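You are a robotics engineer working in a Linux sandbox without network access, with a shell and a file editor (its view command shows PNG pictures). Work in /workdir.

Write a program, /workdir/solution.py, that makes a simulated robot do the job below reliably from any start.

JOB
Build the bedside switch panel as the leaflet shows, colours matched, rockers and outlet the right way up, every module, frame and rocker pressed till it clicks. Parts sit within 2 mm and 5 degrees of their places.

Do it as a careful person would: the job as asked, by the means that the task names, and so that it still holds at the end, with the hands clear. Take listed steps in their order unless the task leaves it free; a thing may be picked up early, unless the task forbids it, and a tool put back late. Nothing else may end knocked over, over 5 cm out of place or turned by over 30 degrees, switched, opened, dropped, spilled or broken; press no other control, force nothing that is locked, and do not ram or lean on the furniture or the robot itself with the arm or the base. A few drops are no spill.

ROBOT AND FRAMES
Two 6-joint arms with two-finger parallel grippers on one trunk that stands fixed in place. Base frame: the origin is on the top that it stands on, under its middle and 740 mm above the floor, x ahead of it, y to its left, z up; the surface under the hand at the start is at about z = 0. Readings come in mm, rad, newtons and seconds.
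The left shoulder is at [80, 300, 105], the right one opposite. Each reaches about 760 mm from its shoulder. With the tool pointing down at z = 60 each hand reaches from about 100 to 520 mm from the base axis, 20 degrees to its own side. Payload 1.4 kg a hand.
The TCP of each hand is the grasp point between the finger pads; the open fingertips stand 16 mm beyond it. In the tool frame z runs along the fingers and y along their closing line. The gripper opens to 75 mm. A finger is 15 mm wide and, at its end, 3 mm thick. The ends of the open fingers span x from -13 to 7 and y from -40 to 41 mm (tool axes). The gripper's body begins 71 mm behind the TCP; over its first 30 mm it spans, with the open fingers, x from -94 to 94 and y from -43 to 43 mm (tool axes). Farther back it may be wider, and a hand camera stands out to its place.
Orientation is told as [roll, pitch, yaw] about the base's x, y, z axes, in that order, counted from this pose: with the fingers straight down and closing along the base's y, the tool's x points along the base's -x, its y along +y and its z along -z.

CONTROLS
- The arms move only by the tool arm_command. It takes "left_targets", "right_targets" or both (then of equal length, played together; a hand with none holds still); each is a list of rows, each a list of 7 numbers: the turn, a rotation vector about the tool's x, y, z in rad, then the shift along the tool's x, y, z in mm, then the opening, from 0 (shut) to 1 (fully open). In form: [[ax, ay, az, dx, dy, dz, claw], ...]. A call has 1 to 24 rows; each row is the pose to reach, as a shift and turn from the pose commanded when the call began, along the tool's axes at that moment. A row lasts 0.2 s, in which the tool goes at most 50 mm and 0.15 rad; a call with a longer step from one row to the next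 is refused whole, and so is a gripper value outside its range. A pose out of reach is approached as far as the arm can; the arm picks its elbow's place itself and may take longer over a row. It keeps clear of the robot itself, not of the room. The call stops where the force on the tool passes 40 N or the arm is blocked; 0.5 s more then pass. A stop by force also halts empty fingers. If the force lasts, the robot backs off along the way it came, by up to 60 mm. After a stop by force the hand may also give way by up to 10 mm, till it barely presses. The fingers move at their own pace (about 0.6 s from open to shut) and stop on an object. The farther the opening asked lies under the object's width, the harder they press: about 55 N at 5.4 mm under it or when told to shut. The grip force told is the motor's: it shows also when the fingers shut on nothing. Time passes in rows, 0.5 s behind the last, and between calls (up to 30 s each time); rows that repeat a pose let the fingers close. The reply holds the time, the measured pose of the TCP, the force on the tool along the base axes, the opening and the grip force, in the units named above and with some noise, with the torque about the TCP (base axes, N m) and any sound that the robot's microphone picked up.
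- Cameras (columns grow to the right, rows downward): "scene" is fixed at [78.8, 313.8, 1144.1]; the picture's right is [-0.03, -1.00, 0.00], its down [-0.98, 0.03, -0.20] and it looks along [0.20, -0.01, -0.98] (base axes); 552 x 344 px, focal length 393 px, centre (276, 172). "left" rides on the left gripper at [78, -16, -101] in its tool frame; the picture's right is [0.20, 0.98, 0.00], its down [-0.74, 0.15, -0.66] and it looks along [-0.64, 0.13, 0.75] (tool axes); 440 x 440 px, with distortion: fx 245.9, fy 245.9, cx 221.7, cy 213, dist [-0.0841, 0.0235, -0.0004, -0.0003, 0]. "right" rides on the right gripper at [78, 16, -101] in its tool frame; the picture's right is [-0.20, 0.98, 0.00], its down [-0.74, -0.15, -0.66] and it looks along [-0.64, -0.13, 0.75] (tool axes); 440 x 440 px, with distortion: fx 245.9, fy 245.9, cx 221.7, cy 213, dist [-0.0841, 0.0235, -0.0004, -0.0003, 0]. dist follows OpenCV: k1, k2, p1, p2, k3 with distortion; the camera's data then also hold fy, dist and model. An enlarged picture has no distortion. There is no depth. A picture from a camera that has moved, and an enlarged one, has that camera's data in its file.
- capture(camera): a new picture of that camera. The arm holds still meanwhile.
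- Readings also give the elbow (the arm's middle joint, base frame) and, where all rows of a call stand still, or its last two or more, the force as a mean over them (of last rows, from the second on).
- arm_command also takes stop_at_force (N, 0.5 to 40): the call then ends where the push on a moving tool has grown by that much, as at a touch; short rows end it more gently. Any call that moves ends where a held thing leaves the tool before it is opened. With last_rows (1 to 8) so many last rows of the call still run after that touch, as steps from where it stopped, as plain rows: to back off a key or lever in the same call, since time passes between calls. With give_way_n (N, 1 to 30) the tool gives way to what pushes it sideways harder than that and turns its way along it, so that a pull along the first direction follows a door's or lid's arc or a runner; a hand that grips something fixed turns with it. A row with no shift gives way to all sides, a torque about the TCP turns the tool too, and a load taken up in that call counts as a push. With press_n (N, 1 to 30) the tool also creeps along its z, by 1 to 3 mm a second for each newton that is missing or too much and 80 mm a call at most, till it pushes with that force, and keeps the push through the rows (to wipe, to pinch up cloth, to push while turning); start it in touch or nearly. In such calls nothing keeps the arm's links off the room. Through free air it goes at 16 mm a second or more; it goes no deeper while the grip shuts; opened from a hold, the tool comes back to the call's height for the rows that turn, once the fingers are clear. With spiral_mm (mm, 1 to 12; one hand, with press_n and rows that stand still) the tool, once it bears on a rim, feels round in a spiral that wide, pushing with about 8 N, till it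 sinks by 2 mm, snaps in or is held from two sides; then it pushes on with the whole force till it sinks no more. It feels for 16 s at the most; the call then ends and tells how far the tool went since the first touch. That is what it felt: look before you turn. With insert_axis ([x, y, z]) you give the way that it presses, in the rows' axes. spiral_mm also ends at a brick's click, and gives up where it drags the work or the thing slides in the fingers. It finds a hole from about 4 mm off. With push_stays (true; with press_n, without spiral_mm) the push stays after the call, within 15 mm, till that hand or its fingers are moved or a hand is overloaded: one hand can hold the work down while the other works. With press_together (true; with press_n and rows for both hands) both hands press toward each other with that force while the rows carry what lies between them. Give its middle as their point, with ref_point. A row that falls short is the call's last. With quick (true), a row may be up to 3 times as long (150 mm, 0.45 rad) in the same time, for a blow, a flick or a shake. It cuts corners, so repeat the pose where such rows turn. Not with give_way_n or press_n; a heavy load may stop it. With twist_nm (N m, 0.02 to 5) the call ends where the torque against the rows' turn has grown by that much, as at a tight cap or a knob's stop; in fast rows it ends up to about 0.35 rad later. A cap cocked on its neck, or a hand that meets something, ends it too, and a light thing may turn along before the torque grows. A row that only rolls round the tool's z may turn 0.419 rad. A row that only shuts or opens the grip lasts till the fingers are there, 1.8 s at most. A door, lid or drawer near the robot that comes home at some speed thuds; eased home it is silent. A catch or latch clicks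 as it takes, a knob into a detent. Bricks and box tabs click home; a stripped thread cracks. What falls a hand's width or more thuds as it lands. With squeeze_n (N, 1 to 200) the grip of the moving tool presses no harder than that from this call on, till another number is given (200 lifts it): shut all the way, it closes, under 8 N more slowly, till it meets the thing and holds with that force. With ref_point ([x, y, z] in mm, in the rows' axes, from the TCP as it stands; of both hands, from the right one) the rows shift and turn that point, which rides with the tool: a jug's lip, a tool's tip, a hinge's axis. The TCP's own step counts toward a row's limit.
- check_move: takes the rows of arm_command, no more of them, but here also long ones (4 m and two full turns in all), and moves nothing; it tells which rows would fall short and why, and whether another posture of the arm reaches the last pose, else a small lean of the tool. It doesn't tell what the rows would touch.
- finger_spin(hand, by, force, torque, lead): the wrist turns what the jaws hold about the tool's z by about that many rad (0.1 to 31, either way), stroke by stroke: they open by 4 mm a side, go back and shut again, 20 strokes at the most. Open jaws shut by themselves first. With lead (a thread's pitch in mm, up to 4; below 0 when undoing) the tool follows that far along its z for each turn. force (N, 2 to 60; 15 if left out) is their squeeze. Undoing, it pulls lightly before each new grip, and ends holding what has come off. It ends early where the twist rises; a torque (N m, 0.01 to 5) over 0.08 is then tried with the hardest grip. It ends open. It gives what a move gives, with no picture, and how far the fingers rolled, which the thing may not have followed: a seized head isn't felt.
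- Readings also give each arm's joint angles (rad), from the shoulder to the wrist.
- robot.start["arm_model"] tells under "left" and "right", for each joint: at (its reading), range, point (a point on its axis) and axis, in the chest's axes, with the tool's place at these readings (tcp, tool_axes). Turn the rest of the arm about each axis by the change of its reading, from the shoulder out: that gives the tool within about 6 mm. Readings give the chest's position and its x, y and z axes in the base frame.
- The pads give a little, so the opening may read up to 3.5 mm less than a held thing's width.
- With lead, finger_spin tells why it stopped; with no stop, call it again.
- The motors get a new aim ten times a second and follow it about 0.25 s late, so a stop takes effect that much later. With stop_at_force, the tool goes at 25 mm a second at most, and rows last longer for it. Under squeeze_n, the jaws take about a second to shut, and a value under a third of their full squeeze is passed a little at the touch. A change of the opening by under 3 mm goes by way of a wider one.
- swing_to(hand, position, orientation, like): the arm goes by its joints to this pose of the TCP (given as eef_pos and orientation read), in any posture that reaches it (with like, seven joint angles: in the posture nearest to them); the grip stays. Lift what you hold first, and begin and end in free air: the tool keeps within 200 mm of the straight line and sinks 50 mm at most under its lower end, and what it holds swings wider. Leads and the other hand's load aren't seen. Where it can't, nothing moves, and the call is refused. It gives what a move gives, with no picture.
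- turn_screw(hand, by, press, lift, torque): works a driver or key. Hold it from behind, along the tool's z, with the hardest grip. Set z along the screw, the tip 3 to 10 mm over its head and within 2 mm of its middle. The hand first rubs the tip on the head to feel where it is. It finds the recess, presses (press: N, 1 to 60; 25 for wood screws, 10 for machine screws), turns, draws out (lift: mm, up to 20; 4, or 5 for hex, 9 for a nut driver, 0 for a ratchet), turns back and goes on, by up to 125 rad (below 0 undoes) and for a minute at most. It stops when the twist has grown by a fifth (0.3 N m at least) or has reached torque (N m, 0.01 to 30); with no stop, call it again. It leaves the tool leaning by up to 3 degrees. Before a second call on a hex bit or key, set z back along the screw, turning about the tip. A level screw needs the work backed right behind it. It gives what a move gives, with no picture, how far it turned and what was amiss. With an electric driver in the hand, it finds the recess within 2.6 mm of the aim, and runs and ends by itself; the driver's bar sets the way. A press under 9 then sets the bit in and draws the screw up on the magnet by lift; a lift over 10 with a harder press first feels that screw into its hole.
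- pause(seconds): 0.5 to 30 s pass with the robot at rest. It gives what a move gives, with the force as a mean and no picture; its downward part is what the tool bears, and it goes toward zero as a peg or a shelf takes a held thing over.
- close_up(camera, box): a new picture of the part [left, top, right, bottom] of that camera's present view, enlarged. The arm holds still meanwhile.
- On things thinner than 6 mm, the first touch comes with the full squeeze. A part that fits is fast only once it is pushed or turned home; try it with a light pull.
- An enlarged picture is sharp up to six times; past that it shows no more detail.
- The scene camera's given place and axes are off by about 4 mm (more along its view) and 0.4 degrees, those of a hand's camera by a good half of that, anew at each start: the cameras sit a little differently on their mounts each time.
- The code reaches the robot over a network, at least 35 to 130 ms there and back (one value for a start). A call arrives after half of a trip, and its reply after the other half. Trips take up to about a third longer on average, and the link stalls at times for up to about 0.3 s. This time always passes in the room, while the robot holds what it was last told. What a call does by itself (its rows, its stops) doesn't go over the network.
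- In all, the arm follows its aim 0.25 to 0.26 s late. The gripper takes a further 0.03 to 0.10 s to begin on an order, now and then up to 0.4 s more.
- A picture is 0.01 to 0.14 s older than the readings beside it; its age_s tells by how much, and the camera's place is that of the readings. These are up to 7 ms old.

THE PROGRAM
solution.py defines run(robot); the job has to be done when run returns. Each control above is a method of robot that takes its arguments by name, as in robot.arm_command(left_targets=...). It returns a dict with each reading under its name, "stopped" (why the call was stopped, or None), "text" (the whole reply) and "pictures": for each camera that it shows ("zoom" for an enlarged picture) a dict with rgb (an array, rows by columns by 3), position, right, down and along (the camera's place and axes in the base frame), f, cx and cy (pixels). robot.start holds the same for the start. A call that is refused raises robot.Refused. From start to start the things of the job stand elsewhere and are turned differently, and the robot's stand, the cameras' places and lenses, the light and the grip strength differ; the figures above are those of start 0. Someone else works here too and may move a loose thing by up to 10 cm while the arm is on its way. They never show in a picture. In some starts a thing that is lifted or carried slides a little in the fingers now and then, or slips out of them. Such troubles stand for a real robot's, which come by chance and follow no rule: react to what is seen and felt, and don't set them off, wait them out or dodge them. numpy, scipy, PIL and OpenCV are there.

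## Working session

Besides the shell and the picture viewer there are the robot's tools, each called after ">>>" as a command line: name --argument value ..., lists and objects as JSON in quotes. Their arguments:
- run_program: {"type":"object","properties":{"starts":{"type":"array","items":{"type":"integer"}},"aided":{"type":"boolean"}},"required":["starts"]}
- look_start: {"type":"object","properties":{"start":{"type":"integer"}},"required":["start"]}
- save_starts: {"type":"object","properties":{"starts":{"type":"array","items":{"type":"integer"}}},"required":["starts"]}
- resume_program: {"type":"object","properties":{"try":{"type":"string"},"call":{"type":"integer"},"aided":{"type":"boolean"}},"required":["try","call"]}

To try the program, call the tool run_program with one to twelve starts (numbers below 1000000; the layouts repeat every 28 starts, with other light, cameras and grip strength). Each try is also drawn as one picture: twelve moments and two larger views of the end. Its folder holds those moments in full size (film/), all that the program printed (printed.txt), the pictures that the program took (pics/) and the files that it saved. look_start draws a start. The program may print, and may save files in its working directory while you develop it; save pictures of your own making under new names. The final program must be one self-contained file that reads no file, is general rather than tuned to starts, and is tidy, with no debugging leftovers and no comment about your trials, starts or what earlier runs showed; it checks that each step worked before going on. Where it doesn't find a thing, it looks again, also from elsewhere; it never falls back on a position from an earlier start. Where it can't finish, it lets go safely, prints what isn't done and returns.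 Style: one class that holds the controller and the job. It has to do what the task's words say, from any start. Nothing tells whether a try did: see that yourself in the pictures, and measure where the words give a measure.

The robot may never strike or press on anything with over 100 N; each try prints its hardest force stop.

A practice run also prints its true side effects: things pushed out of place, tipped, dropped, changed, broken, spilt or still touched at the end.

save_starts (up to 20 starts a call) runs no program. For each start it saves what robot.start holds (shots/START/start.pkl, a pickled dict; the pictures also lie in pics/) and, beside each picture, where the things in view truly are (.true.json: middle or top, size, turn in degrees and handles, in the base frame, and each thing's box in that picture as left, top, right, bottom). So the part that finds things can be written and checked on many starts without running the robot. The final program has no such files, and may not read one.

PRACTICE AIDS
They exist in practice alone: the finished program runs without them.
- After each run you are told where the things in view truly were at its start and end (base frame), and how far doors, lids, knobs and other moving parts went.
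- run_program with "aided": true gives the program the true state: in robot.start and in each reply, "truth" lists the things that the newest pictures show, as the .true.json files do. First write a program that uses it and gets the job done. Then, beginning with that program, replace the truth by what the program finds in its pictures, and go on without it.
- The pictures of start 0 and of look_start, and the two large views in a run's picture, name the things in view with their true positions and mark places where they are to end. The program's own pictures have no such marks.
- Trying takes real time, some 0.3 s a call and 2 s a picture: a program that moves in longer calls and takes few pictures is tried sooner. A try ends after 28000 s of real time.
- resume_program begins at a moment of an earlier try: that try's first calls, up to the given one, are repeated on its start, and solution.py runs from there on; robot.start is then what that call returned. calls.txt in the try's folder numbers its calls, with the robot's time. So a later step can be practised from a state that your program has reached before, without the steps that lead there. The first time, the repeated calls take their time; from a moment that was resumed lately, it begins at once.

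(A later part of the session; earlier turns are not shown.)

```bash
cd /workdir && cat src/p6*.py
```

```text
    # Choosing grasps and places.

    def effort(self, hand, T, rise, balls, obstacles, blocks=(), force=0.0):
        """How awkward it is to work at T and up to a rise above it; infinite where it can't be done."""
        low = self.aim(hand, T)
        high = None if low is None else self.aim(hand, lifted(T, rise))
        if high is None:
            return np.inf
        tight = min(slack(low), slack(high), slack(low + force * yielding(hand, low, T[:3, 3])) + 0.05)
        room = self.room(hand, low, balls, obstacles, blocks)
        inside = min(self.limits.left - T[1, 3], T[1, 3] - self.limits.right, MARGIN)
        if tight < 0.045 or room.robot < 1.5 or room.blocks < -5 or room.bulk < 6 or room.side < inside - MARGIN - 10:
            return np.inf
        return (3 * lean_of(T) + 8 * max(0, 0.15 - tight) + 0.2 * max(0, 12 - min(room.robot, room.blocks))
                + 3 * max(0, 1.5 - room.blocks) + 0.3 * max(0, -room.side, -room.far))

    def seating(self, hand, part, grip, width, obstacles):
        """The least effort to seat a part with the tool at pose grip on it, and the part's pose in the box then.

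        The fingers must close square on it, and keep off the side on which it has a neighbour.
        """
        tilt, closing = np.arctan2(-grip[2, 0], -grip[2, 2]), np.abs(grip[:3, 1])
        square = closing[1] > 0.995 or (closing[0] > 0.995 and part.size[0] > 40)
        options = [(np.inf, None)]
        if square and -0.48 < tilt < 0.63 and apply(grip, TIP)[:, 2].min() > part.grip - 5:
            for goal in (part.seat @ flat(0, 0, turn * QUARTER) for turn in part.turns):
                if (goal @ grip - part.seat)[0, 3] > -25:
                    effort = self.effort(hand, self.box @ goal @ grip, part.entry + 10, hand_balls(hand, width),
                                         obstacles, force=22)
                    options.append((effort + 3 * abs(tilt), goal))
        return min(options, key=lambda option: option[0])

    def ways(self, part):
        """Each hand and grasp for a part, with the effort that is left once it is held so: by the best way
        (rest), and by way of the table (detour). What has been tried on this part counts against them."""
        ways = []
        for hand in HANDS:
            obstacles = self.obstacles(hand, parked=True)
            for grasp in part.grasps:
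                toll = sum(0.3 + 2 * np.exp(-norm(gap(way.grasp.T, grasp.T)[3:]) / 0.4)
                           for way in part.tried if way.hand == hand) + 0.7 * (hand != self.active)
                ways.append(Record(hand=hand, grasp=grasp, obstacles=obstacles, toll=toll,
                                   rest=toll + self.seating(hand, part, grasp.T, grasp.width, obstacles)[0]))
        least = min(way.rest for way in ways)
        if least == np.inf:
            raise RuntimeError("no hand reaches its place")
        for way in ways:
            way.detour = way.toll + least + REGRASP + FLIP * way.grasp.flips
            way.rest = min(way.rest, way.detour)
        return ways

    def best_way(self, ways, T, blocks, bound=np.inf, skews=SKEWS):
        """The way to pick up a part at T that leaves the least effort in all, if that is under the bound.

        A grasp may be skew; it then serves only to move the part.
        """
        blocks = [(P, size) for P, size in blocks if norm(P[:2, 3] - T[:2, 3]) < 190 + size[0] / 2]
        ways = [way for way in ways if T[2, :3] @ way.grasp.T[:3, 2] < -0.55]
        best = None
        for (yaw, roll), way in product(skews, ways):
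            rest = way.detour + 1 + 4 * abs(yaw) + 10 * abs(roll) if yaw or roll else way.rest
            G = T @ way.grasp.T
            unsafe = abs(yaw) > way.grasp.skew or (roll and way.grasp.width > 22)
            if unsafe or rest + 3 * lean_of(G) - abs(3 * roll) >= bound:
                continue
            pad, along = apply(G, PAD), unit(np.cross(G[:3, 1], UP))
            G = pose(place=pad) @ nudge(flat(0, 0, yaw), np.r_[0, 0, 0, roll * along]) @ pose(place=-pad) @ G
            for spare, toll in ((20, 0), (10, 2)):
                opening = round(min(way.grasp.width + spare + 30 * abs(yaw), OPEN))
                if rest + toll + 3 * lean_of(G) < bound:
                    effort = rest + toll + self.effort(way.hand, G, HOVER, hand_balls(way.hand, opening),
                                                       way.obstacles, blocks)
                    if effort < bound:
                        bound, best = effort, Record(**vars(way), grip=inv(T) @ G, opening=opening, effort=effort)
        return best

    def free_spot(self, hand, ways):
        """How to put the held part down for a better grasp: its pose when let go, and when it has settled."""
        arm, blocks, obstacles = self.arms[hand], self.blocks(), self.obstacles(hand, parked=True)
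        part, grip, balls = arm.load, inv(arm.held), hand_balls(hand, round(self.width(hand) + 18))
        radius, onward = np.hypot(*part.size[:2]) / 2 + 22, min(ways, key=lambda way: way.rest).hand
        spots = [(x, y) for x in np.arange(135, self.limits.far - radius, 35)
                 for y in np.arange(self.limits.right + MARGIN, self.limits.left - MARGIN, 35)
                 if min(block_distance(np.array([(x, y, 5, radius)]), *block) for block in blocks) > 0]
        spots.sort(key=lambda spot: sum(abs(norm(spot - ROOT[user][:2]) - 330) for user in (hand, onward))
                   + 0.3 * norm(spot - (self.box @ part.seat)[:2, 3]))
        for landing in landings(part, grip):
            usable = [way for way in ways if landing.stance[2] @ way.grasp.T[:3, 2] < -0.6]
            least = min(way.rest + 3 * lean_of(landing.stance @ way.grasp.T[:3, :3]) for way in usable)
            best, bound = None, least + 9
            for count, (x, y) in enumerate(spots):
                if best and bound < least + 3 * lean_of(landing.turn @ grip[:3, :3]) + 0.15 * count + 0.3:
                    break
                for yaw in np.arange(0, 2 * np.pi, np.pi / 8):
                    T, settled = (resting(part, rz(yaw) @ R, x, y) for R in (landing.turn, landing.stance))
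                    effort = self.effort(hand, T @ grip, HOVER, balls, obstacles, blocks)
                    if effort + least < bound:
                        effort += abs(self.aim(hand, T @ grip)[5]) / 4
                        way = self.best_way(usable, settled, blocks, bound - effort, SKEWS[:1])
                        best, bound = ((T, settled), effort + way.effort) if way else (best, bound)
            if best:
                return best
        raise RuntimeError("there is no free spot for it")

    # The steps of the job.

    def take(self, part):
        """Picks a part up, unless it turns out to lie otherwise than was thought."""
        way, expected = self.best_way(self.ways(part), part.pose, self.blocks(but=part)), part.pose
        if way is None:
            self.lose(part, apply(expected, part.middle))
            raise RuntimeError("there is no grasp for it")
        hand, arm = way.hand, self.arms[way.hand]
        if not arm.calibrated:
            any(arm.calibrated for _ in self.overviews(4, [hand], self.box[:3, 3]))
            return
        self.make_room(hand)
        part.tried.append(way)
        self.travel(hand, self.reach(hand, lifted(expected @ way.grip, HOVER)), way.opening, HOVER)
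        seen = self.sight_part(hand, part)
        change = None if part.pose is None else gap(expected @ way.grip, part.pose @ way.grip)
        if change is None or norm(change[:3]) > 15 or norm(change[3:]) > 0.25:
            return
        T = seen @ way.grip
        self.settle(hand, lifted(T, 14), tolerance=1.5)
        self.stroke(hand, T, np.linspace(12, -1.2, 7), 0.2, T[:3, 3])
        if gap(T, self.tool(hand))[2] > 4:
            raise RuntimeError("the fingers met something")
        self.grip(hand, 0)
        if abs(self.width(hand) - way.grasp.width) > 8.5:
            self.grip(hand, way.opening)
            raise RuntimeError("the fingers missed it")
        arm.load, arm.width, arm.source, arm.insertions = part, self.width(hand), seen, 0
        arm.held = arm.taken = inv(self.tool(hand)) @ T @ inv(way.grasp.T)
        self.lose(part, apply(seen, part.middle))
        if part.kind == "rocker" and self.in_place(part, inv(self.box) @ seen):
            self.twist_off(hand, T)
        else:
            self.stroke(hand, T, np.linspace(4, HOVER, 4), 0, T[:3, 3])
        self.sight_load(hand, self.surroundings(part, part.last_seen, 100))

    def twist_off(self, hand, T):
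        """Draws the held rocker off its module. A loose module comes along, till a twist jams it in its hole."""
        pad = apply(T, PAD)
        twisted = pose(place=pad) @ flat(0, 0, -np.copysign(0.14, self.posture(hand)[5])) @ pose(place=-pad) @ T
        self.stroke(hand, T, [4, 8, 10, 10], 0, pad)
        for pull in range(0, 19, 3):
            self.stroke(hand, twisted, [10, 10], -pull, pad)
            if gap(T, self.tool(hand))[2] > 16:
                break
        if self.unlatched < 0:
            self.stroke(hand, T, [10, 7, 4, 1], 2, pad)
            self.release(hand, T)
            raise RuntimeError("it doesn't come off its module")
        self.stroke(hand, T, [HOVER], 0, pad)

    def sight_part(self, hand, part):
        """Measures a loose part from close by; gives its pose as seen from there, if it is found."""
        guess, middle = part.pose, apply(part.pose, part.middle)
        view = self.look(hand, middle, part.size[1] / 2 + 40)
        if guess[2, 2] == 1:
            sighting = self.recognise(view, part, guess, 4, 0.08)
        else:
            sighting = self.recognise(view, part, guess, 5, 0.12, 0.1)
        if sighting is None:
            view = self.look(hand)
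            view.tones = tones(view)
            sighting = self.hunt(view, part, middle, 100)
        if sighting is None:
            return self.lose(part, middle)
        self.note(sighting)
        return sighting.seen

    def sight_load(self, hand, others):
        """Measures how the held part sits in the fingers, where it may have slid; gives the close-up."""
        def attempt(step, shift, turn):
            T = view.tool @ pose(place=PAD) @ nudge(pose(), np.r_[0, 0, 0, step]) @ pose(place=-PAD) @ arm.taken
            covariance = spread(pose(view.tool[:3, :3], T[:3, 3]), shift, turn, apply(view.tool, PAD))
            return fit(view, arm.load.shape, T, covariance, view.fingers + others, limit=300)

        arm = self.arms[hand]
        view = self.look(hand, (self.tool(hand) @ arm.held)[:3, 3], 60 + 0.4 * arm.load.size[1])
        seen = attempt((0, 0, 0), (1.5, 1, 1.5), (0.015, 0.02, 0.015))
        for step in ((0, 0, 0), (0, 0, 0.2), (0, 0, -0.2), (0, 0.3, 0), (0, -0.3, 0)):
            if seen.score < 0.5 or not any(step):
                slid = attempt(step, (6, 1, 5), (0.03, 0.12, 0.07))
                seen = max(seen, Record(**vars(slid), slid=True), key=lambda s: s.score - 0.06 * hasattr(s, "slid"))
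        if seen.score < 0.32:
            arm.insertions += 1
            raise RuntimeError("it doesn't show in the hand")
        arm.held = inv(view.tool) @ seen.T
        arm.taken = arm.held if hasattr(seen, "slid") else arm.taken
        return view

    def put_down(self, hand, spot, settled):
        """Lowers the held part to a spot till it bears on something, and lets go."""
        arm, part = self.arms[hand], self.arms[hand].load
        T = spot @ inv(arm.held)
        self.travel(hand, self.reach(hand, lifted(T, HOVER), lean=True), depth=HOVER)
        self.stroke(hand, T, np.linspace(HOVER - 3, -3, 10), np.linspace(0, 3, 10), spot[:3, 3])
        if gap(T, self.tool(hand))[2] > 8 and spot is not arm.source and len(self.taken_spots) < 3:
            self.taken_spots.append((flat(*spot[:2, 3]), (70, 70, 36)))
            raise RuntimeError("the spot for it is not free")
        self.stroke(hand, self.tool(hand), [0], 0.5, spot[:3, 3])
        self.let_go(hand, 18)
        part.pose = settled

    def let_go(self, hand, wider):
        self.grip(hand, self.arms[hand].width + wider)
        self.arms[hand].load = None

    def line_up(self, hand, goal, box):
        """Brings the held part just over its place, by close-ups of both; gives the box as seen from there."""
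        arm = self.arms[hand]
        for attempt in range(5):
            self.settle(hand, lifted(box @ goal @ inv(arm.held), arm.load.entry + 5))
            view = self.sight_load(hand, [(self.panel(), box)])
            held = view.tool @ arm.held
            seen = fit(view, self.panel(), box, spread(box, 2, 0.01, held[:3, 3]), view.fingers, (arm.load.shape, held))
            if seen.score < 0.42:
                raise RuntimeError("the box is not where it was")
            box, miss = seen.T, gap(seen.T @ goal, held)
            if norm(miss[:2]) < 0.5 + 0.1 * attempt and norm(miss[3:]) < 0.03:
                break
        return box

    def insert(self, hand, goal):
        """Lowers the held part into its place, presses a module in as far as the grip allows, and lets go."""
        arm, part = self.arms[hand], self.arms[hand].load
        arm.insertions += 1
        self.travel(hand, self.reach(hand, lifted(self.box @ goal @ inv(arm.held), part.entry + 16), lean=True))
        view = self.sight_load(hand, [(self.panel(), self.box)])
        box = self.sight_box(view, (part.shape, view.tool @ arm.held))
        if box is None:
            self.box_found = False
            raise RuntimeError("the box is not where it was")
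        self.sounds, heights = [], np.r_[np.arange(part.entry + 4, part.low, -1.1), part.low, part.low]
        for _ in range(3):
            box = self.line_up(hand, goal, box)
            T, centre = box @ goal @ inv(arm.held), (box @ goal)[:3, 3]
            self.stroke(hand, T, heights, np.r_[np.full(len(heights) - 2, 0.5), part.push / 2, part.push], centre)
            if self.clicked or gap(T, self.tool(hand))[2] < part.inside:
                break
            self.stroke(hand, T, [part.inside + 3, part.entry + 5], 0, centre)
        else:
            raise RuntimeError("it doesn't go in")
        if part.kind == "module":
            self.stroke(hand, T, np.linspace(part.low, 2, 9), np.linspace(3, 1.5, 9), centre)
            if not self.clicked:
                self.bear_down(hand, T, centre)
        self.release(hand, T, box)

    def release(self, hand, T, box=None):
        """Leaves the held part in its place, and lifts the hand off it."""
        part = self.arms[hand].load
        self.let_go(hand, 8.5)
        part.placed, part.box, part.presses = True, box, 0
        self.stroke(hand, T, [6, 12, 18], 0, T[:3, 3])
        part.seated = self.clicked

    def approach(self, part, box):
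        """Brings a hand over a part that lies in its place; gives the hand and its pose on the part."""
        def effort(option):
            hand, grip = option
            T = box @ part.seat @ grip
            return (self.effort(hand, T, 16, hand_balls(hand, part.span), self.obstacles(hand, parked=True), force=25)
                    + (3 * norm(gap(self.tool(hand), T)[3:]) if hand == self.active else 20))

        turns = range(4) if part.size[0] > 40 else (0, 2)
        grips = [finger_pose(turn, tilt, part.face) for turn in turns for tilt in TILTS[:6]]
        hand, grip = min(product(HANDS, grips), key=effort)
        over = lifted(box @ part.seat @ grip, 16)
        self.make_room(hand)
        step = gap(self.tool(hand), over)
        if norm(step[:2]) > 45 or norm(step[3:]) > 0.45:
            self.travel(hand, self.reach(hand, over), part.span)
        self.move(hand, [self.reach(hand, over)], part.span)
        return hand, grip

    def inspect(self, hand, part):
        """Looks whether a part lies in its place. One that lies flush and has borne pressing thrice is home."""
        guess = lifted(self.box @ part.seat, part.low / 3)
        view = self.look(hand, guess[:3, 3], 60 + 0.4 * part.size[1])
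        box = self.sight_box(view, (part.shape, guess))
        if box is None:
            self.box_found = False
            raise RuntimeError("the box is not where it was")
        sighting = self.recognise(view, part, lifted(box @ part.seat, part.low / 3), 2, 0.05, 0.08)
        if sighting is None:
            return self.lose(part, guess[:3, 3])
        T = inv(box) @ sighting.seen
        if part.presses > 1 and self.in_place(part, T) and gap(part.seat, T)[2] < 2.5:
            part.seated = part.presses > 2
        else:
            self.note(sighting)
        part.box = box

    def press(self, part):
        """Presses on a part that lies in its place; without a measure of the box from close by, it looks first."""
        hand, grip = self.approach(part, self.box if part.box is None else part.box)
        if part.box is None:
            return self.inspect(hand, part)
        T, centre = part.box @ part.seat @ grip, (part.box @ part.seat)[:3, 3]
        self.settle(hand, lifted(T, 14), tolerance=2)
        self.stroke(hand, T, np.linspace(12, 2, 8), 0, centre)
        if not self.clicked:
            self.bear_down(hand, T, centre)
        self.stroke(hand, T, [3, 8, 16], 0, centre)
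        part.presses, part.box, part.seated = part.presses + 1, None, part.seated or self.clicked
        return None

    def deliver(self, hand, part):
        """Takes the held part to its place, or to the table if it needs another grasp or isn't yet due."""
        arm = self.arms[hand]
        ways = self.ways(arm.load)
        effort, goal = self.seating(hand, arm.load, inv(arm.held), round(arm.width), self.obstacles(hand))
        if arm.load is part and arm.insertions < 3 and effort < min(way.detour - way.toll for way in ways) + 1:
            self.insert(hand, goal)
        else:
            self.put_down(hand, *self.free_spot(hand, ways))

    def advance(self, part):
        """Takes the next step toward seating a part."""
        hand, arm = self.active, self.arms[self.active]
        if arm.load and self.width(hand) < arm.width - 8:
            arm.load = None
            self.lose(part, self.tool(hand)[:3, 3] * [1, 1, 0] + 30 * UP)
        if arm.load is part and self.clicked:
            self.release(hand, self.tool(hand))
        elif not self.box_found:
            any(self.overviews(6, [hand] if arm.load else HANDS, self.box[:3, 3]))
        elif arm.load:
            self.deliver(hand, part)
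        elif part.placed:
            self.press(part)
        elif part.pose is None:
            self.search(part)
        else:
            self.take(part)

    def seat(self, part):
        """Works on a part till it has clicked home, or till too much has gone wrong."""
        self.sounds, troubles = [], 0
        for _ in range(60):
            try:
                self.advance(part)
            except (RuntimeError, self.robot.Refused) as trouble:
                print(f"{part.name}: {trouble}")
                troubles += 1
            if part.seated or troubles > MOST_TROUBLES:
                break

    def mend(self, part):
        """If something has come loose while a part was seated, presses on those around it till one snaps.

        What is left is the module under a rocker, whose catch takes only once the rocker is off again.
        """
        covered = [self.module_under(other).name for other in self.parts if other.seated and other.kind == "rocker"]
        for other in sorted(self.parts, key=lambda other: norm(other.seat - part.seat))[1:]:
            if self.unlatched > 0 and other.seated and other.name in self.loosened and other.name not in covered:
                with suppress(RuntimeError, self.robot.Refused):
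                    other.box, self.sounds = self.box, []
                    self.press(other)
        if self.unlatched > 0 and part.kind == "rocker" and part.removals < 2:
            self.remove(part)
        if self.unlatched > 0:
            self.unsure.append(part.name)
        self.latched, self.loosened = self.latched + self.unlatched, []

    def module_under(self, rocker):
        return next(part for part in self.parts if part.seat[0, 3] == rocker.seat[0, 3])

    def remove(self, rocker):
        """Takes a rocker off, so that its module and then the rocker are due again."""
        module = self.module_under(rocker)
        rocker.seated, rocker.placed, rocker.presses, rocker.pose = False, False, 2, self.box @ rocker.seat
        module.seated, module.placed, module.presses, module.box = False, True, 0, self.box
        rocker.removals += 1
        for _ in range(4):
            with suppress(RuntimeError, self.robot.Refused):
                if rocker.pose is not None:
                    self.take(rocker)
        if self.arms[self.active].load is not rocker:
            self.lose(rocker, None)
            module.seated, rocker.placed, rocker.presses, rocker.box = True, True, 0, None

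    def build(self):
        """Seats the parts in their order."""
        for _ in range(3):
            with suppress(RuntimeError, self.robot.Refused):
                self.survey()
                break
        while part := next((part for part in self.parts if not part.seated), None):
            self.seat(part)
            if not part.seated:
                break
            self.mend(part)

    def finish(self):
        """Puts back what is still held, withdraws, and tells what is left undone."""
        arm = self.arms[self.active]
        for _ in range(3):
            with suppress(RuntimeError, self.robot.Refused):
                if arm.load:
                    self.put_down(self.active, arm.source, arm.source)
                self.travel(self.active, self.vantage([self.active], self.box[None, :3, 3], 1)[1], 0)
                break
        undone = [part.name for part in self.parts if not part.seated]
        undone += [f"a catch at or beside the {name}" for name in self.unsure]
        print("Not done: " + ", ".join(undone) if undone else "The panel is built.")


def run(robot):
    builder = PanelBuilder(robot)
    builder.build()
    builder.finish()
```

```bash
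cd /workdir && cat src/p4*.py
```

```text
# -------------------------------------------------------------------------------------- controller

VANTAGE = np.array([0.0, -0.21, 0.01, -0.25, -0.86, 1.83])  # the camera high up, looking down
PARKED = np.array([0.0, -0.45, -0.7, -0.12, 0.0, 0.0])  # the hand drawn up out of the other's way
MAST = np.array([(0, 0, z, 38) for z in range(0, 600, 25)], float)
FEET = [(flat(0, 0), (104, 104, 58))] + [(flat(*ROOT[hand][:2]), (80, 236, 66)) for hand in HANDS]
HOVER = 24.0  # the height over its grasp from which a part is looked at
REGRASP = 4.0  # the effort of putting a part down and taking it up again
FLIP = 10.0  # the same, with a quarter turn onto another face
CRUISE = 88.0  # the height of the hand's lowest point on its way over the kit
HIGH = 190.0  # the same for anywhere else
MARGIN = 55.0  # how far the table is taken to be free beyond the outermost parts
FORCES = (1.5, 2.5, 3.5, 4.5, 5.5, 7, 9, 12, 16, 21, 26)  # the steps of pressing
MOST_TROUBLES = 9  # with one part, before the job is given up
DITHER = np.array([1, 1, -1, 1, 1, 1]) * (np.linspace(0.016, 0.001, 20) * (-1) ** np.arange(20))[:, None]
ERRORS = {"left": slice(0, 11), "right": slice(11, 22)}  # each arm's errors in the estimated state
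BOX = slice(22, 25)  # the box's x, y and yaw in it


class PanelBuilder:
    """Drives both arms, keeps track of the kit, and builds the panel."""

    def __init__(self, robot):
        self.robot, self.reply = robot, robot.start
        self.parts, self.bare_box, self.box_found = kit(), box_shape(), False
        self.state = np.r_[np.tile(np.radians([0, 0, 0, 0, 0, 0, 0.12, 0.3, 0, 0, 0]), 2), 0, 0, 0]
        self.doubt = block_diag(*map(arm_doubt, HANDS), np.eye(3))
        self.limits = Record(left=-1000.0, right=1000.0, far=480.0)
        self.active, self.taken_spots = "left", []
        self.sounds, self.latched, self.loosened, self.unsure = [], 0, [], []
        self.arms, self.random = {}, np.random.default_rng(0)
        for hand in HANDS:
            picture = robot.start["pictures"][hand]
            self.arms[hand] = Record(
                command=None, in_step=False, opening=OPEN, bias=np.zeros(6), load=None,
                shift=None, calibrated=False, parked=False, balks=[],
                lens=make_view(picture, inv(chain(hand, self.posture(hand)).tool) @ camera_pose(picture)))

    # Where the arms are. Postures are joint angles as the motors read them; poses are true ones.

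    def posture(self, hand):
        roll, pitch, yaw = self.reply[f"{hand}_orientation"]
        return solve(hand, pose(rz(yaw) @ ry(pitch) @ rx(roll) @ DOWN, self.reply[f"{hand}_eef_pos"]))

    def width(self, hand):
        return self.reply[f"{hand}_gripper_width"]

    def joint_error(self, hand, q):
        errors = self.state[ERRORS[hand]]
        return errors[:6] + np.r_[0, errors[6:8] * gravity_load(hand, q), 0, 0, 0]

    def true_arm(self, hand, q):
        return chain(hand, q + self.joint_error(hand, q), self.state[ERRORS[hand]][8:])

    def tool(self, hand, q=None):
        return self.true_arm(hand, self.posture(hand) if q is None else q).tool

    def aim(self, hand, T):
        """The posture that puts the tool at T; None if there is none."""
        errors = self.state[ERRORS[hand]]
        q = solve(hand, pose(place=-errors[8:]) @ T)
        if q is None or q[2] < STRAIGHT + 0.2:
            return None
        q = q - self.joint_error(hand, q - errors[:6])
        return q if slack(q) > 0.01 else None

    def reach(self, hand, T, lean=False):
        """As aim, but it must succeed; if need be and allowed, the tool leans outward a little."""
        axis = np.cross(unit((T[:3, 3] - ROOT[hand]) * [1, 1, 0]), UP)
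        for angle in (0, 0.03, 0.06, 0.1) if lean else (0,):
            q = self.aim(hand, nudge(T, np.r_[0, 0, 0, angle * axis]))
            if q is not None:
                return q
        raise RuntimeError(f"the {hand} hand does not reach there")

    # Moving.

    def resync(self, hand):
        """Makes the commanded pose known, by a short swing upward or outward from where the hand is."""
        arm = self.arms[hand]
        arm.command = self.posture(hand) + arm.bias
        for lift in ((0, 0.05, 0, 0, 0, 0), (0, 0, 0.08, 0, 0, 0)):
            q = np.clip(arm.command - lift, LOWEST + 0.03, HIGHEST - 0.03)
            T = chain(hand, q).tool
            with suppress(self.robot.Refused):
                self.reply = self.listen(self.robot.swing_to(
                    hand=hand, position=T[:3, 3].tolist(), like=list(self.reply[f"{hand}_joint angles"]),
                    orientation=Rotation.from_matrix(T[:3, :3] @ DOWN).as_euler("xyz").tolist()))
                arm.command, arm.in_step = q, not self.reply["stopped"]
                break

    def listen(self, reply):
        """Notes the sounds in a reply: a part snaps when it is pressed home, and pops when it comes loose."""
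        sounds = re.findall("snap|pop", str(reply.get("heard")).replace("click", "snap"))
        self.sounds += sounds
        self.latched += sounds.count("snap") - sounds.count("pop")
        if "pop" in sounds:
            self.loosened += [part.name for part in self.parts
                              if norm((self.box @ part.seat - self.tool(self.active))[:2, 3]) < 110]
        return reply

    @property
    def clicked(self):
        return self.sounds[-1:] == ["snap"]

    @property
    def unlatched(self):
        """How many more parts lie home than have snapped in and stayed so."""
        return sum(part.seated for part in self.parts) - self.latched

    def targets(self, hand, path):
        """The rows that command these postures."""
        arm, turn, rows = self.arms[hand], np.zeros(3), []
        for q in path:
            shift, short = np.split(gap(pose(), inv(chain(hand, arm.command).tool) @ chain(hand, q).tool), 2)
            turn = min(short, short - 2 * np.pi * unit(short), key=lambda option: norm(option - turn))
            rows.append(np.r_[turn, shift, arm.opening / OPEN].tolist())
        return {f"{hand}_targets": rows}

    def balked(self, hand, path, reply):
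        """Whether a reply tells that the robot would meet itself on a path; more room is then kept there."""
        row = re.search(r"row (\d+): the arm would meet", reply["text"])
        if row:
            q = path[int(row[1]) - 1]
            distance = self.room(hand, q, self.outline(hand), self.obstacles(hand)).robot
            self.arms[hand].balks.append((q, max(distance, 0) + 6))
        return bool(row)

    def move(self, hand, path, opening=None):
        """Plays a list of postures, each for at least one row."""
        arm = self.arms[hand]
        if not arm.in_step:
            self.resync(hand)
        arm.opening, arm.parked = arm.opening if opening is None else min(opening, OPEN), False
        rows = [arm.command]
        for q in path:
            q = np.clip(q + arm.bias, LOWEST + 0.005, HIGHEST - 0.005)
            tools = [chain(hand, between).tool for between in np.linspace(rows[-1], q, 5)]
            steps = 4 * np.array([gap(A, B) for A, B in zip(tools, tools[1:])])
            count = max(norm(steps[:, :3], axis=1).max() / 36, norm(steps[:, 3:], axis=1).max() / 0.135)
            rows += list(np.linspace(rows[-1], q, int(count) + 2)[1:])
        for first in range(1, len(rows), 24):
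            batch = rows[first:first + 24]
            self.reply, arm.command = self.listen(self.robot.arm_command(**self.targets(hand, batch))), batch[-1]
            trouble = self.reply["stopped"] or next((key for key in self.reply if "out of reach" in key), None)
            if trouble:
                self.balked(hand, batch, self.reply)
                arm.in_step = False
                raise RuntimeError(f"{hand} arm: {trouble}")

    def grip(self, hand, opening):
        self.move(hand, [self.arms[hand].command - self.arms[hand].bias] * 4, opening)

    def settle(self, hand, T, tolerance=0.5, rounds=2):
        """Brings the tool exactly to T: a fading tremor frees the joints of their friction."""
        arm, q = self.arms[hand], self.reach(hand, T)
        for _ in range(rounds):
            self.move(hand, [q, *(q + DITHER), q, q])
            miss = gap(T, self.tool(hand))
            if norm(miss[:3] * [1, 1, 0.4]) < tolerance:
                break
            arm.bias = np.clip(arm.bias + 0.7 * (q - self.posture(hand)), -0.04, 0.04)

    def stroke(self, hand, T, heights, forces, point):
        """Takes the tool through heights above T while it bears down on a point with these forces."""
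        per_newton = yielding(hand, self.reach(hand, T), point)
        path = [self.reach(hand, lifted(T, height)) + force * per_newton
                for height, force in zip(*np.broadcast_arrays(heights, forces))]
        self.move(hand, path + path[-1:] * 2)

    def bear_down(self, hand, T, point):
        """Presses at T, harder step by step, and eases off at the first sound: more can spring a catch again."""
        count = len(self.sounds)
        for force in FORCES:
            self.stroke(hand, T, [0.5], force, point)
            if len(self.sounds) > count:
                break
        self.stroke(hand, T, max(gap(T, self.tool(hand))[2], 0), [force / 2, force / 5, 0.5], point)

    # Keeping clear.

    def outline(self, hand, opening=0):
        """Balls in the tool frame around the hand, opened at least so far, and around what it holds."""
        arm = self.arms[hand]
        balls = hand_balls(hand, round(max(opening, self.width(hand))))
        return np.r_[balls, np.c_[apply(arm.held, arm.load.corners), np.zeros(8)]] if arm.load else balls

    def cruise(self):
        return max([CRUISE] + [apply(part.pose, part.corners)[:, 2].max() + 20 for part in self.loose()])

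    def obstacles(self, hand, parked=False):
        """Balls around the camera mast and the other arm, as it stands or once it is parked."""
        other = HANDS[hand == "left"]
        arm = self.true_arm(other, PARKED if parked else self.posture(other))
        return np.concatenate([MAST, *arm_balls(arm, hand_balls(other, OPEN))])

    def room(self, hand, q, balls, obstacles, blocks=()):
        """The hand's distances: from the robot, from the blocks, from the sides and the far edge of the
        kit's area, and from the table (height: of all of it; bulk: of all but the fingers)."""
        wrist, upper, fore = arm_balls(self.true_arm(hand, q), balls)
        x, y, z, radius = np.r_[wrist, upper[-1:]].T
        high = z - radius > HIGH - 10
        left = np.where(high, max(self.limits.left, 400), self.limits.left)
        right = np.where(high, min(self.limits.right, -400), self.limits.right)
        side, far = (np.minimum(left - y, y - right) - radius).min(), (self.limits.far + 0.4 * z - x - radius).min()
        as_read = arm_balls(chain(hand, q), balls)
        robot = min(ball_distance(*as_read[:2]), *(block_distance(as_read[0], *foot) for foot in FEET),
                    ball_distance(wrist, upper) + 5, ball_distance(np.r_[wrist, upper], obstacles) - 10,
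                    ball_distance(fore, obstacles))
        robot -= sum(extra * np.exp(-4 * norm(q - balk) ** 2) for balk, extra in self.arms[hand].balks)
        return Record(robot=robot, blocks=min((block_distance(wrist, *block) for block in blocks), default=np.inf),
                      side=side, far=far, least=min(robot, side, far),
                      height=(z - radius).min(), bulk=(z - radius)[radius > 2].min())

    def way_out(self, hand, q, room):
        """Postures that lead from q up to cruising height, aslant only where the robot is in the way, and then
        away from what is near."""
        def shifted(step):
            near = solve(hand, pose(place=step) @ chain(hand, path[-1]).tool)
            if near is None or near[2] < STRAIGHT + 0.2:
                near = path[-1] - [0, 0.04, 0, 0, 0, 0]
            return np.clip(near, LOWEST + 0.03, HIGHEST - 0.03)

        path = [q]
        height = self.cruise() if self.limits.right < self.tool(hand, q)[1, 3] < self.limits.left else HIGH
        while room(path[-1]).height < height and len(path) < 15:
            rise = UP * min(18, height + 1 - room(path[-1]).height)
            tight = room(path[-1]).height > 15 and room(shifted(rise)).robot < 1
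            steps = rise + 12 * np.r_[np.eye(2, 3), -np.eye(2, 3)] if tight else [rise]
            path.append(max(map(shifted, steps), key=lambda near: room(near).robot))
        while room(path[-1]).least < 12 and len(path) < 25:
            best = max(map(shifted, 20 * np.r_[np.eye(3), -np.eye(3)[:2]]), key=lambda near: room(near).least)
            if room(best).least < room(path[-1]).least + 2:
                break
            path.append(best)
        return path

    def route(self, hand, start, goal, balls):
        """The way up from one posture, and the way across and down to another, bent till it is clear."""
        def room(q):
            return self.room(hand, q, balls, obstacles)

        def lacks(postures):
            return np.array([max(0, wanted - r.least, cruise - 4 - r.height) for r in map(room, postures)])

        def cost(postures, lack):
            return lack.sum() + 20 * (np.diff(postures, axis=0) ** 2).sum()

        obstacles, cruise, random = self.obstacles(hand), self.cruise(), self.random
        out, back = self.way_out(hand, start, room), self.way_out(hand, goal, room)
        wanted = min(10, room(out[-1]).least, room(back[-1]).least) - 2
        path = np.linspace(out[-1], back[-1], int(np.abs(out[-1] - back[-1]).max() / 0.12) + 3)
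        lack, along = lacks(path), np.linspace(0, 1, len(path))
        for _ in range(300):
            if lack.max() < 1:
                break
            bump = np.interp(along, (0, along[1:-1][lack[1:-1].argmax()], 1), (0, 1, 0)) ** random.uniform(0.5, 3)
            change = random.normal(0, [1, 1, 1, 1, 1, 3]) * random.choice([0.03, 0.15]) * (random.random(6) < 0.6)
            trial = np.clip(path + bump[:, None] * change, LOWEST + 0.01, HIGHEST - 0.01)
            trial_lack = lacks(trial)
            if cost(trial, trial_lack) < cost(path, lack):
                path, lack = trial, trial_lack
        if lack.max() > 8:
            raise RuntimeError(f"there is no clear way for the {hand} arm")
        return out[1:], [*path[1:], *back[-2::-1], goal]

    def travel(self, hand, goal, opening=None, depth=0.0):
        """Moves to a posture in free air, once the robot agrees to the way and to going down by a depth there.

        An empty hand may change its opening once it is up.
        """
        if not self.arms[hand].in_step:
            self.resync(hand)
        balls, low = self.outline(hand, opening or 0), solve(hand, lifted(chain(hand, goal).tool, -depth))
        for _ in range(4):
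            up, onward = self.route(hand, self.posture(hand), goal, balls)
            path = thinned(np.array(up + onward + ([] if low is None else [low])), 24)
            if not self.balked(hand, path, self.robot.check_move(**self.targets(hand, path))):
                break
            if min(self.room(hand, q, balls, self.obstacles(hand)).robot for q in path[-2:]) < -2:
                raise RuntimeError("the arm would meet the robot there")
        if opening is not None and up:
            self.move(hand, up)
            up = []
        self.move(hand, up + onward, opening)

    def park(self, hand):
        self.travel(hand, PARKED)
        self.arms[hand].parked = True

    def make_room(self, hand):
        """Hands the work to this arm, and parks the other if it has worked or is over the kit."""
        other = HANDS[hand == "left"]
        over = self.box_found and self.limits.right - 120 < self.tool(other)[1, 3] < self.limits.left + 120
        if not self.arms[other].parked and (over or other == self.active):
            self.park(other)
        self.active = hand
```

```bash
cd /workdir && cat src/p1*.py; cat mont.py; sed -n '500,560p' runs/042_start7020/calls.txt | cut -c1-150
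```

```text
"""Builds the bedside switch panel: six modules, four cover frames, five rockers.

Lengths are in mm, angles in rad, forces in N. A pose is a 4 x 4 matrix in the base frame. A part's
own frame has its origin in the middle of its underside, y toward the panel's upper edge and z up.
"""
import re
from contextlib import suppress
from functools import lru_cache
from itertools import product
from types import SimpleNamespace as Record

import cv2
import numpy as np
from numpy.linalg import inv, norm
from scipy.linalg import block_diag
from scipy.spatial import ConvexHull, KDTree
from scipy.spatial.transform import Rotation

# ---------------------------------------------------------------------------------------- geometry

QUARTER = np.pi / 2
UP = np.array([0.0, 0.0, 1.0])


def rx(a):
    c, s = np.cos(a), np.sin(a)
    return np.array([[1, 0, 0], [0, c, -s], [0, s, c]])


def ry(a):
    c, s = np.cos(a), np.sin(a)
    return np.array([[c, 0, s], [0, 1, 0], [-s, 0, c]])


def rz(a):
    c, s = np.cos(a), np.sin(a)
    return np.array([[c, -s, 0], [s, c, 0], [0, 0, 1]])


def unit(a):
    return a / np.maximum(norm(a, axis=-1, keepdims=True), 1e-9)


def pose(turn=None, place=(0, 0, 0)):
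    T = np.eye(4)
    T[:3, 3] = place
    if turn is not None:
        T[:3, :3] = turn
    return T


def flat(x, y, yaw=0.0, z=0.0):
    """The pose of something that stands upright."""
    return pose(rz(yaw), (x, y, z))


def yaw_of(T):
    return np.arctan2(T[1, 0] - T[0, 1], T[0, 0] + T[1, 1])


def lean_of(T):
    """The angle between a pose's z axis and the vertical, up or down."""
    return np.arccos(min(abs(T[2, 2]), 1))


def lifted(T, height):
    return pose(place=height * UP) @ T


def apply(T, points):
    return np.asarray(points, float) @ T[:3, :3].T + T[:3, 3]


def nudge(T, step):
    """T shifted by step[:3] and turned about its origin by step[3:], both in the outer frame."""
    return pose(Rotation.from_rotvec(step[3:]).as_matrix() @ T[:3, :3], T[:3, 3] + step[:3])


def gap(A, B):
    """The step that nudges A onto B."""
    return np.r_[B[:3, 3] - A[:3, 3], Rotation.from_matrix(B[:3, :3] @ A[:3, :3].T).as_rotvec()]


def spread(T, shift, turn, pivot=None):
    """Covariance of a step of T: deviations along and about T's own axes, turning about pivot."""
    K = np.kron(np.eye(2), T[:3, :3])
    if pivot is not None:
        K[:3, 3:] = np.cross(T[:3, :3].T, T[:3, 3] - pivot).T
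    return K @ np.diag(np.r_[np.ones(3) * shift, np.ones(3) * turn] ** 2) @ K.T


# -------------------------------------------------------------------------------------- kinematics

HANDS = ("left", "right")
SIDE = {"left": 1, "right": -1}
ROOT = {hand: np.array([60.0, 300.0 * SIDE[hand], 105.0]) for hand in HANDS}
DOWN = np.diag([-1.0, 1.0, -1.0])
UPPER_ARM, FOREARM, WRIST = 264.0, np.array([245.0, 0.0, 60.0]), 74.0
TOOL = np.array([44.0, 0.0, 166.3])
LOWEST = np.array([-2.58, -1.535, 0.035 - QUARTER, -1.535 - QUARTER, -1.535, -2.059])
HIGHEST = np.array([2.58, 2.059, 3.054 - QUARTER, 1.535 - QUARTER, 1.535, 2.059])
STIFFNESS = np.array([80.0, 80.0, 80.0, 10.0, 10.0, 10.0]) * 1000  # N mm / rad
STRAIGHT = np.arctan2(FOREARM[2], FOREARM[0]) - QUARTER  # the elbow's angle when stretched
OPEN = 75.0
TIP = np.array([[-3.7, 0.0, 15.5], [6.8, 0.0, 15.5]])  # the corners of a fingertip
PAD = np.array([0.5, 0.0, 12.0])  # the point between the fingers by which parts are held


def chain(hand, q, shift=0.0):
    """Forward kinematics: a point on each joint's axis, the axes, and the tool's pose."""
    yaw = rz(q[0])
    upper, fore, wrist = (yaw @ ry(a) for a in np.cumsum(q[1:4]))
    tool = wrist @ rx(q[4]) @ rz(q[5]) @ DOWN
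    links = [ROOT[hand] + shift, 20 * yaw[:, 0], UPPER_ARM * upper[:, 2], fore @ FOREARM,
             -WRIST * wrist[:, 2], np.zeros(3)]
    points = np.cumsum(links, axis=0)
    axes = np.array([UP, yaw[:, 1], yaw[:, 1], yaw[:, 1], wrist[:, 0], -tool[:, 2]])
    return Record(points=points, axes=axes, tool=pose(tool, points[5] + tool @ TOOL))


def solve(hand, T):
    """Inverse kinematics with the elbow up; None where the pose is too far away."""
    w = T[:3, 3] - T[:3, :3] @ TOOL - ROOT[hand]
    yaw = np.arctan2(w[1], w[0])
    M = rz(-yaw) @ T[:3, :3] @ DOWN
    pitch = np.arctan2(M[0, 2], M[2, 2])
    r, z = np.hypot(w[0], w[1]) - 20 + WRIST * np.sin(pitch), w[2] + WRIST * np.cos(pitch)
    c = (UPPER_ARM ** 2 + r * r + z * z - FOREARM @ FOREARM) / (2 * UPPER_ARM * np.hypot(r, z))
    if abs(c) > 1:
        return None
    shoulder = QUARTER - np.arctan2(z, r) - np.arccos(c)
    fore = STRAIGHT + QUARTER - np.arctan2(z - UPPER_ARM * np.cos(shoulder),
                                           r - UPPER_ARM * np.sin(shoulder))
    return np.array([yaw, shoulder, fore - shoulder, pitch - fore,
                     np.arcsin(np.clip(-M[1, 2], -1, 1)), np.arctan2(M[1, 0], M[1, 1])])


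def slack(q):
    """How far the nearest joint is from its end, or the elbow from being too straight."""
    return -1.0 if q is None else min((q - LOWEST).min(), (HIGHEST - q).min(), q[2] - STRAIGHT - 0.2)


def yielding(hand, q, point):
    """How far the joints' aim must lie beyond q for the tool to bear down on a point with one newton."""
    arm = chain(hand, q)
    return -np.cross(arm.axes, point - arm.points)[:, 2] / STIFFNESS


def gravity_load(hand, q):
    """The arm's own weight on its shoulder and elbow, in N m, less that of a middling posture."""
    arm = chain(hand, q)
    p = arm.points
    centres = np.array([(p[1] + p[2]) / 2, (p[2] + p[3]) / 2, (p[3] + p[4]) / 2, p[4],
                        p[4] + 70 * arm.tool[:3, 2]])
    weights = np.array([1.2, 1.0, 0.45, 0.4, 0.8]) * 9.81e-3
    out = rz(q[0])[:, 0]
    return np.array([weights @ (centres - p[1]) @ out - 7.0, weights[1:] @ (centres[1:] - p[2]) @ out - 5.0])


def sensitivity(hand, q, point):
    """How six joint offsets, two compliances and a shift of the whole arm move what it holds at a point."""
    arm = chain(hand, q)
    J = np.c_[np.cross(arm.axes, point - arm.points), arm.axes].T
    return np.c_[J, J[:, 1:3] * gravity_load(hand, q), np.eye(6, 3)]


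def arm_doubt(hand):
    """The covariance of these errors. Amid the work they leave the TCP within millimetres of its reading."""
    T = pose(DOWN, (400, ROOT[hand][1], 110))
    K = np.diag(np.r_[np.radians([1.5, 1.3, 1.3, 3.0, 3.0, 3.0, 0.1, 0.2]), 3, 3, 3])
    K[8:, :8] = -sensitivity(hand, solve(hand, T), T[:3, 3])[:3, :8] @ K[:8, :8]
    return K @ K.T


def finger_edges(width):
    """Cross-sections of both fingers in the tool frame, from the tip to the root."""
    rows = [(13.4, -3.7, 0.0, 6.8, 1.7), (2.0, -14.5, 0.0, 6.9, 3.9), (-13.9, -29.1, 0.8, 6.8, 6.8),
            (-42.0, -53.7, 2.4, 7.2, 18.3), (-64.0, -72.0, 2.4, 7.2, 28.0)]
    return np.array([[[(x, side * (width / 2 + y), z) for x, y in
                       ((far, inner), (near, inner), (near, outer), (far, outer))]
                      for z, far, inner, near, outer in rows] for side in (-1, 1)])


@lru_cache(maxsize=None)
def hand_balls(hand, width):
    """Balls (x, y, z, radius) in the tool frame that outline the gripper and its camera."""
    rings = finger_edges(width)[:, :4]
    fingers = np.concatenate([rings, (rings[:, 1:] + rings[:, :-1]) / 2], axis=1)[:, :, 2:].reshape(-1, 3)
    balls = [(*p, 2) for p in fingers]
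    for side in (-1, 1):
        balls += [(x, side * (width / 2 + 16), -54, 11) for x in (-83, -55, -27, 0)]
        balls += [(x, side * 35, -72, 11) for x in (-83, -40, 0)]
    return np.array(balls + [(-44, 0, -105, 34), (88, -16 * SIDE[hand], -106, 20),
                             (45, -8 * SIDE[hand], -115, 8)], float)


def arm_balls(arm, tool_balls):
    """Balls that outline the wrist with what it carries, the base with the upper arm, and the forearm."""
    p, across, out = arm.points, arm.axes[3], arm.axes[4]
    around = np.arange(6) * np.pi / 3
    motor = p[4] + 82 * out + 25 * (np.outer(np.cos(around), across) + np.outer(np.sin(around), np.cross(out, across)))
    wrist = np.r_[np.c_[apply(arm.tool, tool_balls[:, :3]), tool_balls[:, 3]], np.c_[motor, np.full(6, 11)],
                  np.c_[[p[3], p[4], p[4] + 55 * out], np.full(3, 34)]]
    upper = np.c_[np.r_[np.linspace(p[0] - 90 * UP, p[0], 4), np.linspace(p[1], p[2], 8)], [42] * 4 + [62] + [42] * 7]
    return wrist, upper, np.c_[np.linspace(p[2], p[3], 8), np.full(8, 34)]


def ball_distance(a, b):
    return (norm(a[:, None, :3] - b[:, :3], axis=2) - a[:, 3:] - b[:, 3]).min()


def block_distance(balls, T, size):
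    """The least distance between balls and a block of this size that stands at pose T."""
    inside = np.abs(apply(inv(T), balls[:, :3]) - size[2] / 2 * UP) - np.asarray(size) / 2
    return (norm(np.maximum(inside, 0), axis=1) + np.minimum(inside.max(axis=1), 0) - balls[:, 3]).min()


import sys,cv2,numpy as np,os
def mont(files,out,cols=3,scale=1.0,label=True):
    ims=[]
    for f in files:
        im=cv2.imread(f) if isinstance(f,str) else f
        if scale!=1: im=cv2.resize(im,None,fx=scale,fy=scale,interpolation=cv2.INTER_CUBIC if scale>1 else cv2.INTER_AREA)
        if label and isinstance(f,str): cv2.putText(im,os.path.basename(f)[:-4],(3,14),0,0.5,(0,255,255),1)
        ims.append(im)
    H=max(i.shape[0] for i in ims);W=max(i.shape[1] for i in ims)
    ims=[cv2.copyMakeBorder(i,0,H-i.shape[0],0,W-i.shape[1],0) for i in ims]
    while len(ims)%cols: ims.append(ims[0]*0)
    cv2.imwrite(out,np.vstack([np.hstack(ims[i:i+cols]) for i in range(0,len(ims),cols)]))
if __name__=='__main__':
    mont(sys.argv[4:],sys.argv[1],int(sys.argv[2]),float(sys.argv[3]))
500 1089.0 s arm_command
501 1089.1 s capture
502 1089.5 s close_up
503 1091.0 s check_move
504 1092.1 s arm_command
505 1092.2 s capture
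506 1092.6 s close_up
507 1094.0 s check_move
508 1095.2 s arm_command
509 1095.2 s capture
510 1095.7 s close_up
511 1097.2 s check_move
512 1098.3 s arm_command
513 1098.4 s capture
514 1098.8 s close_up
515 1100.3 s check_move
516 1101.5 s arm_command
517 1101.5 s capture
518 1102.0 s close_up
519 1103.5 s check_move
520 1104.8 s arm_command
521 1104.9 s capture
522 1105.3 s close_up
523 1106.9 s check_move
524 1108.0 s arm_command
525 1108.1 s capture
526 1108.6 s close_up
527 1110.0 s check_move
528 1112.9 s arm_command
```

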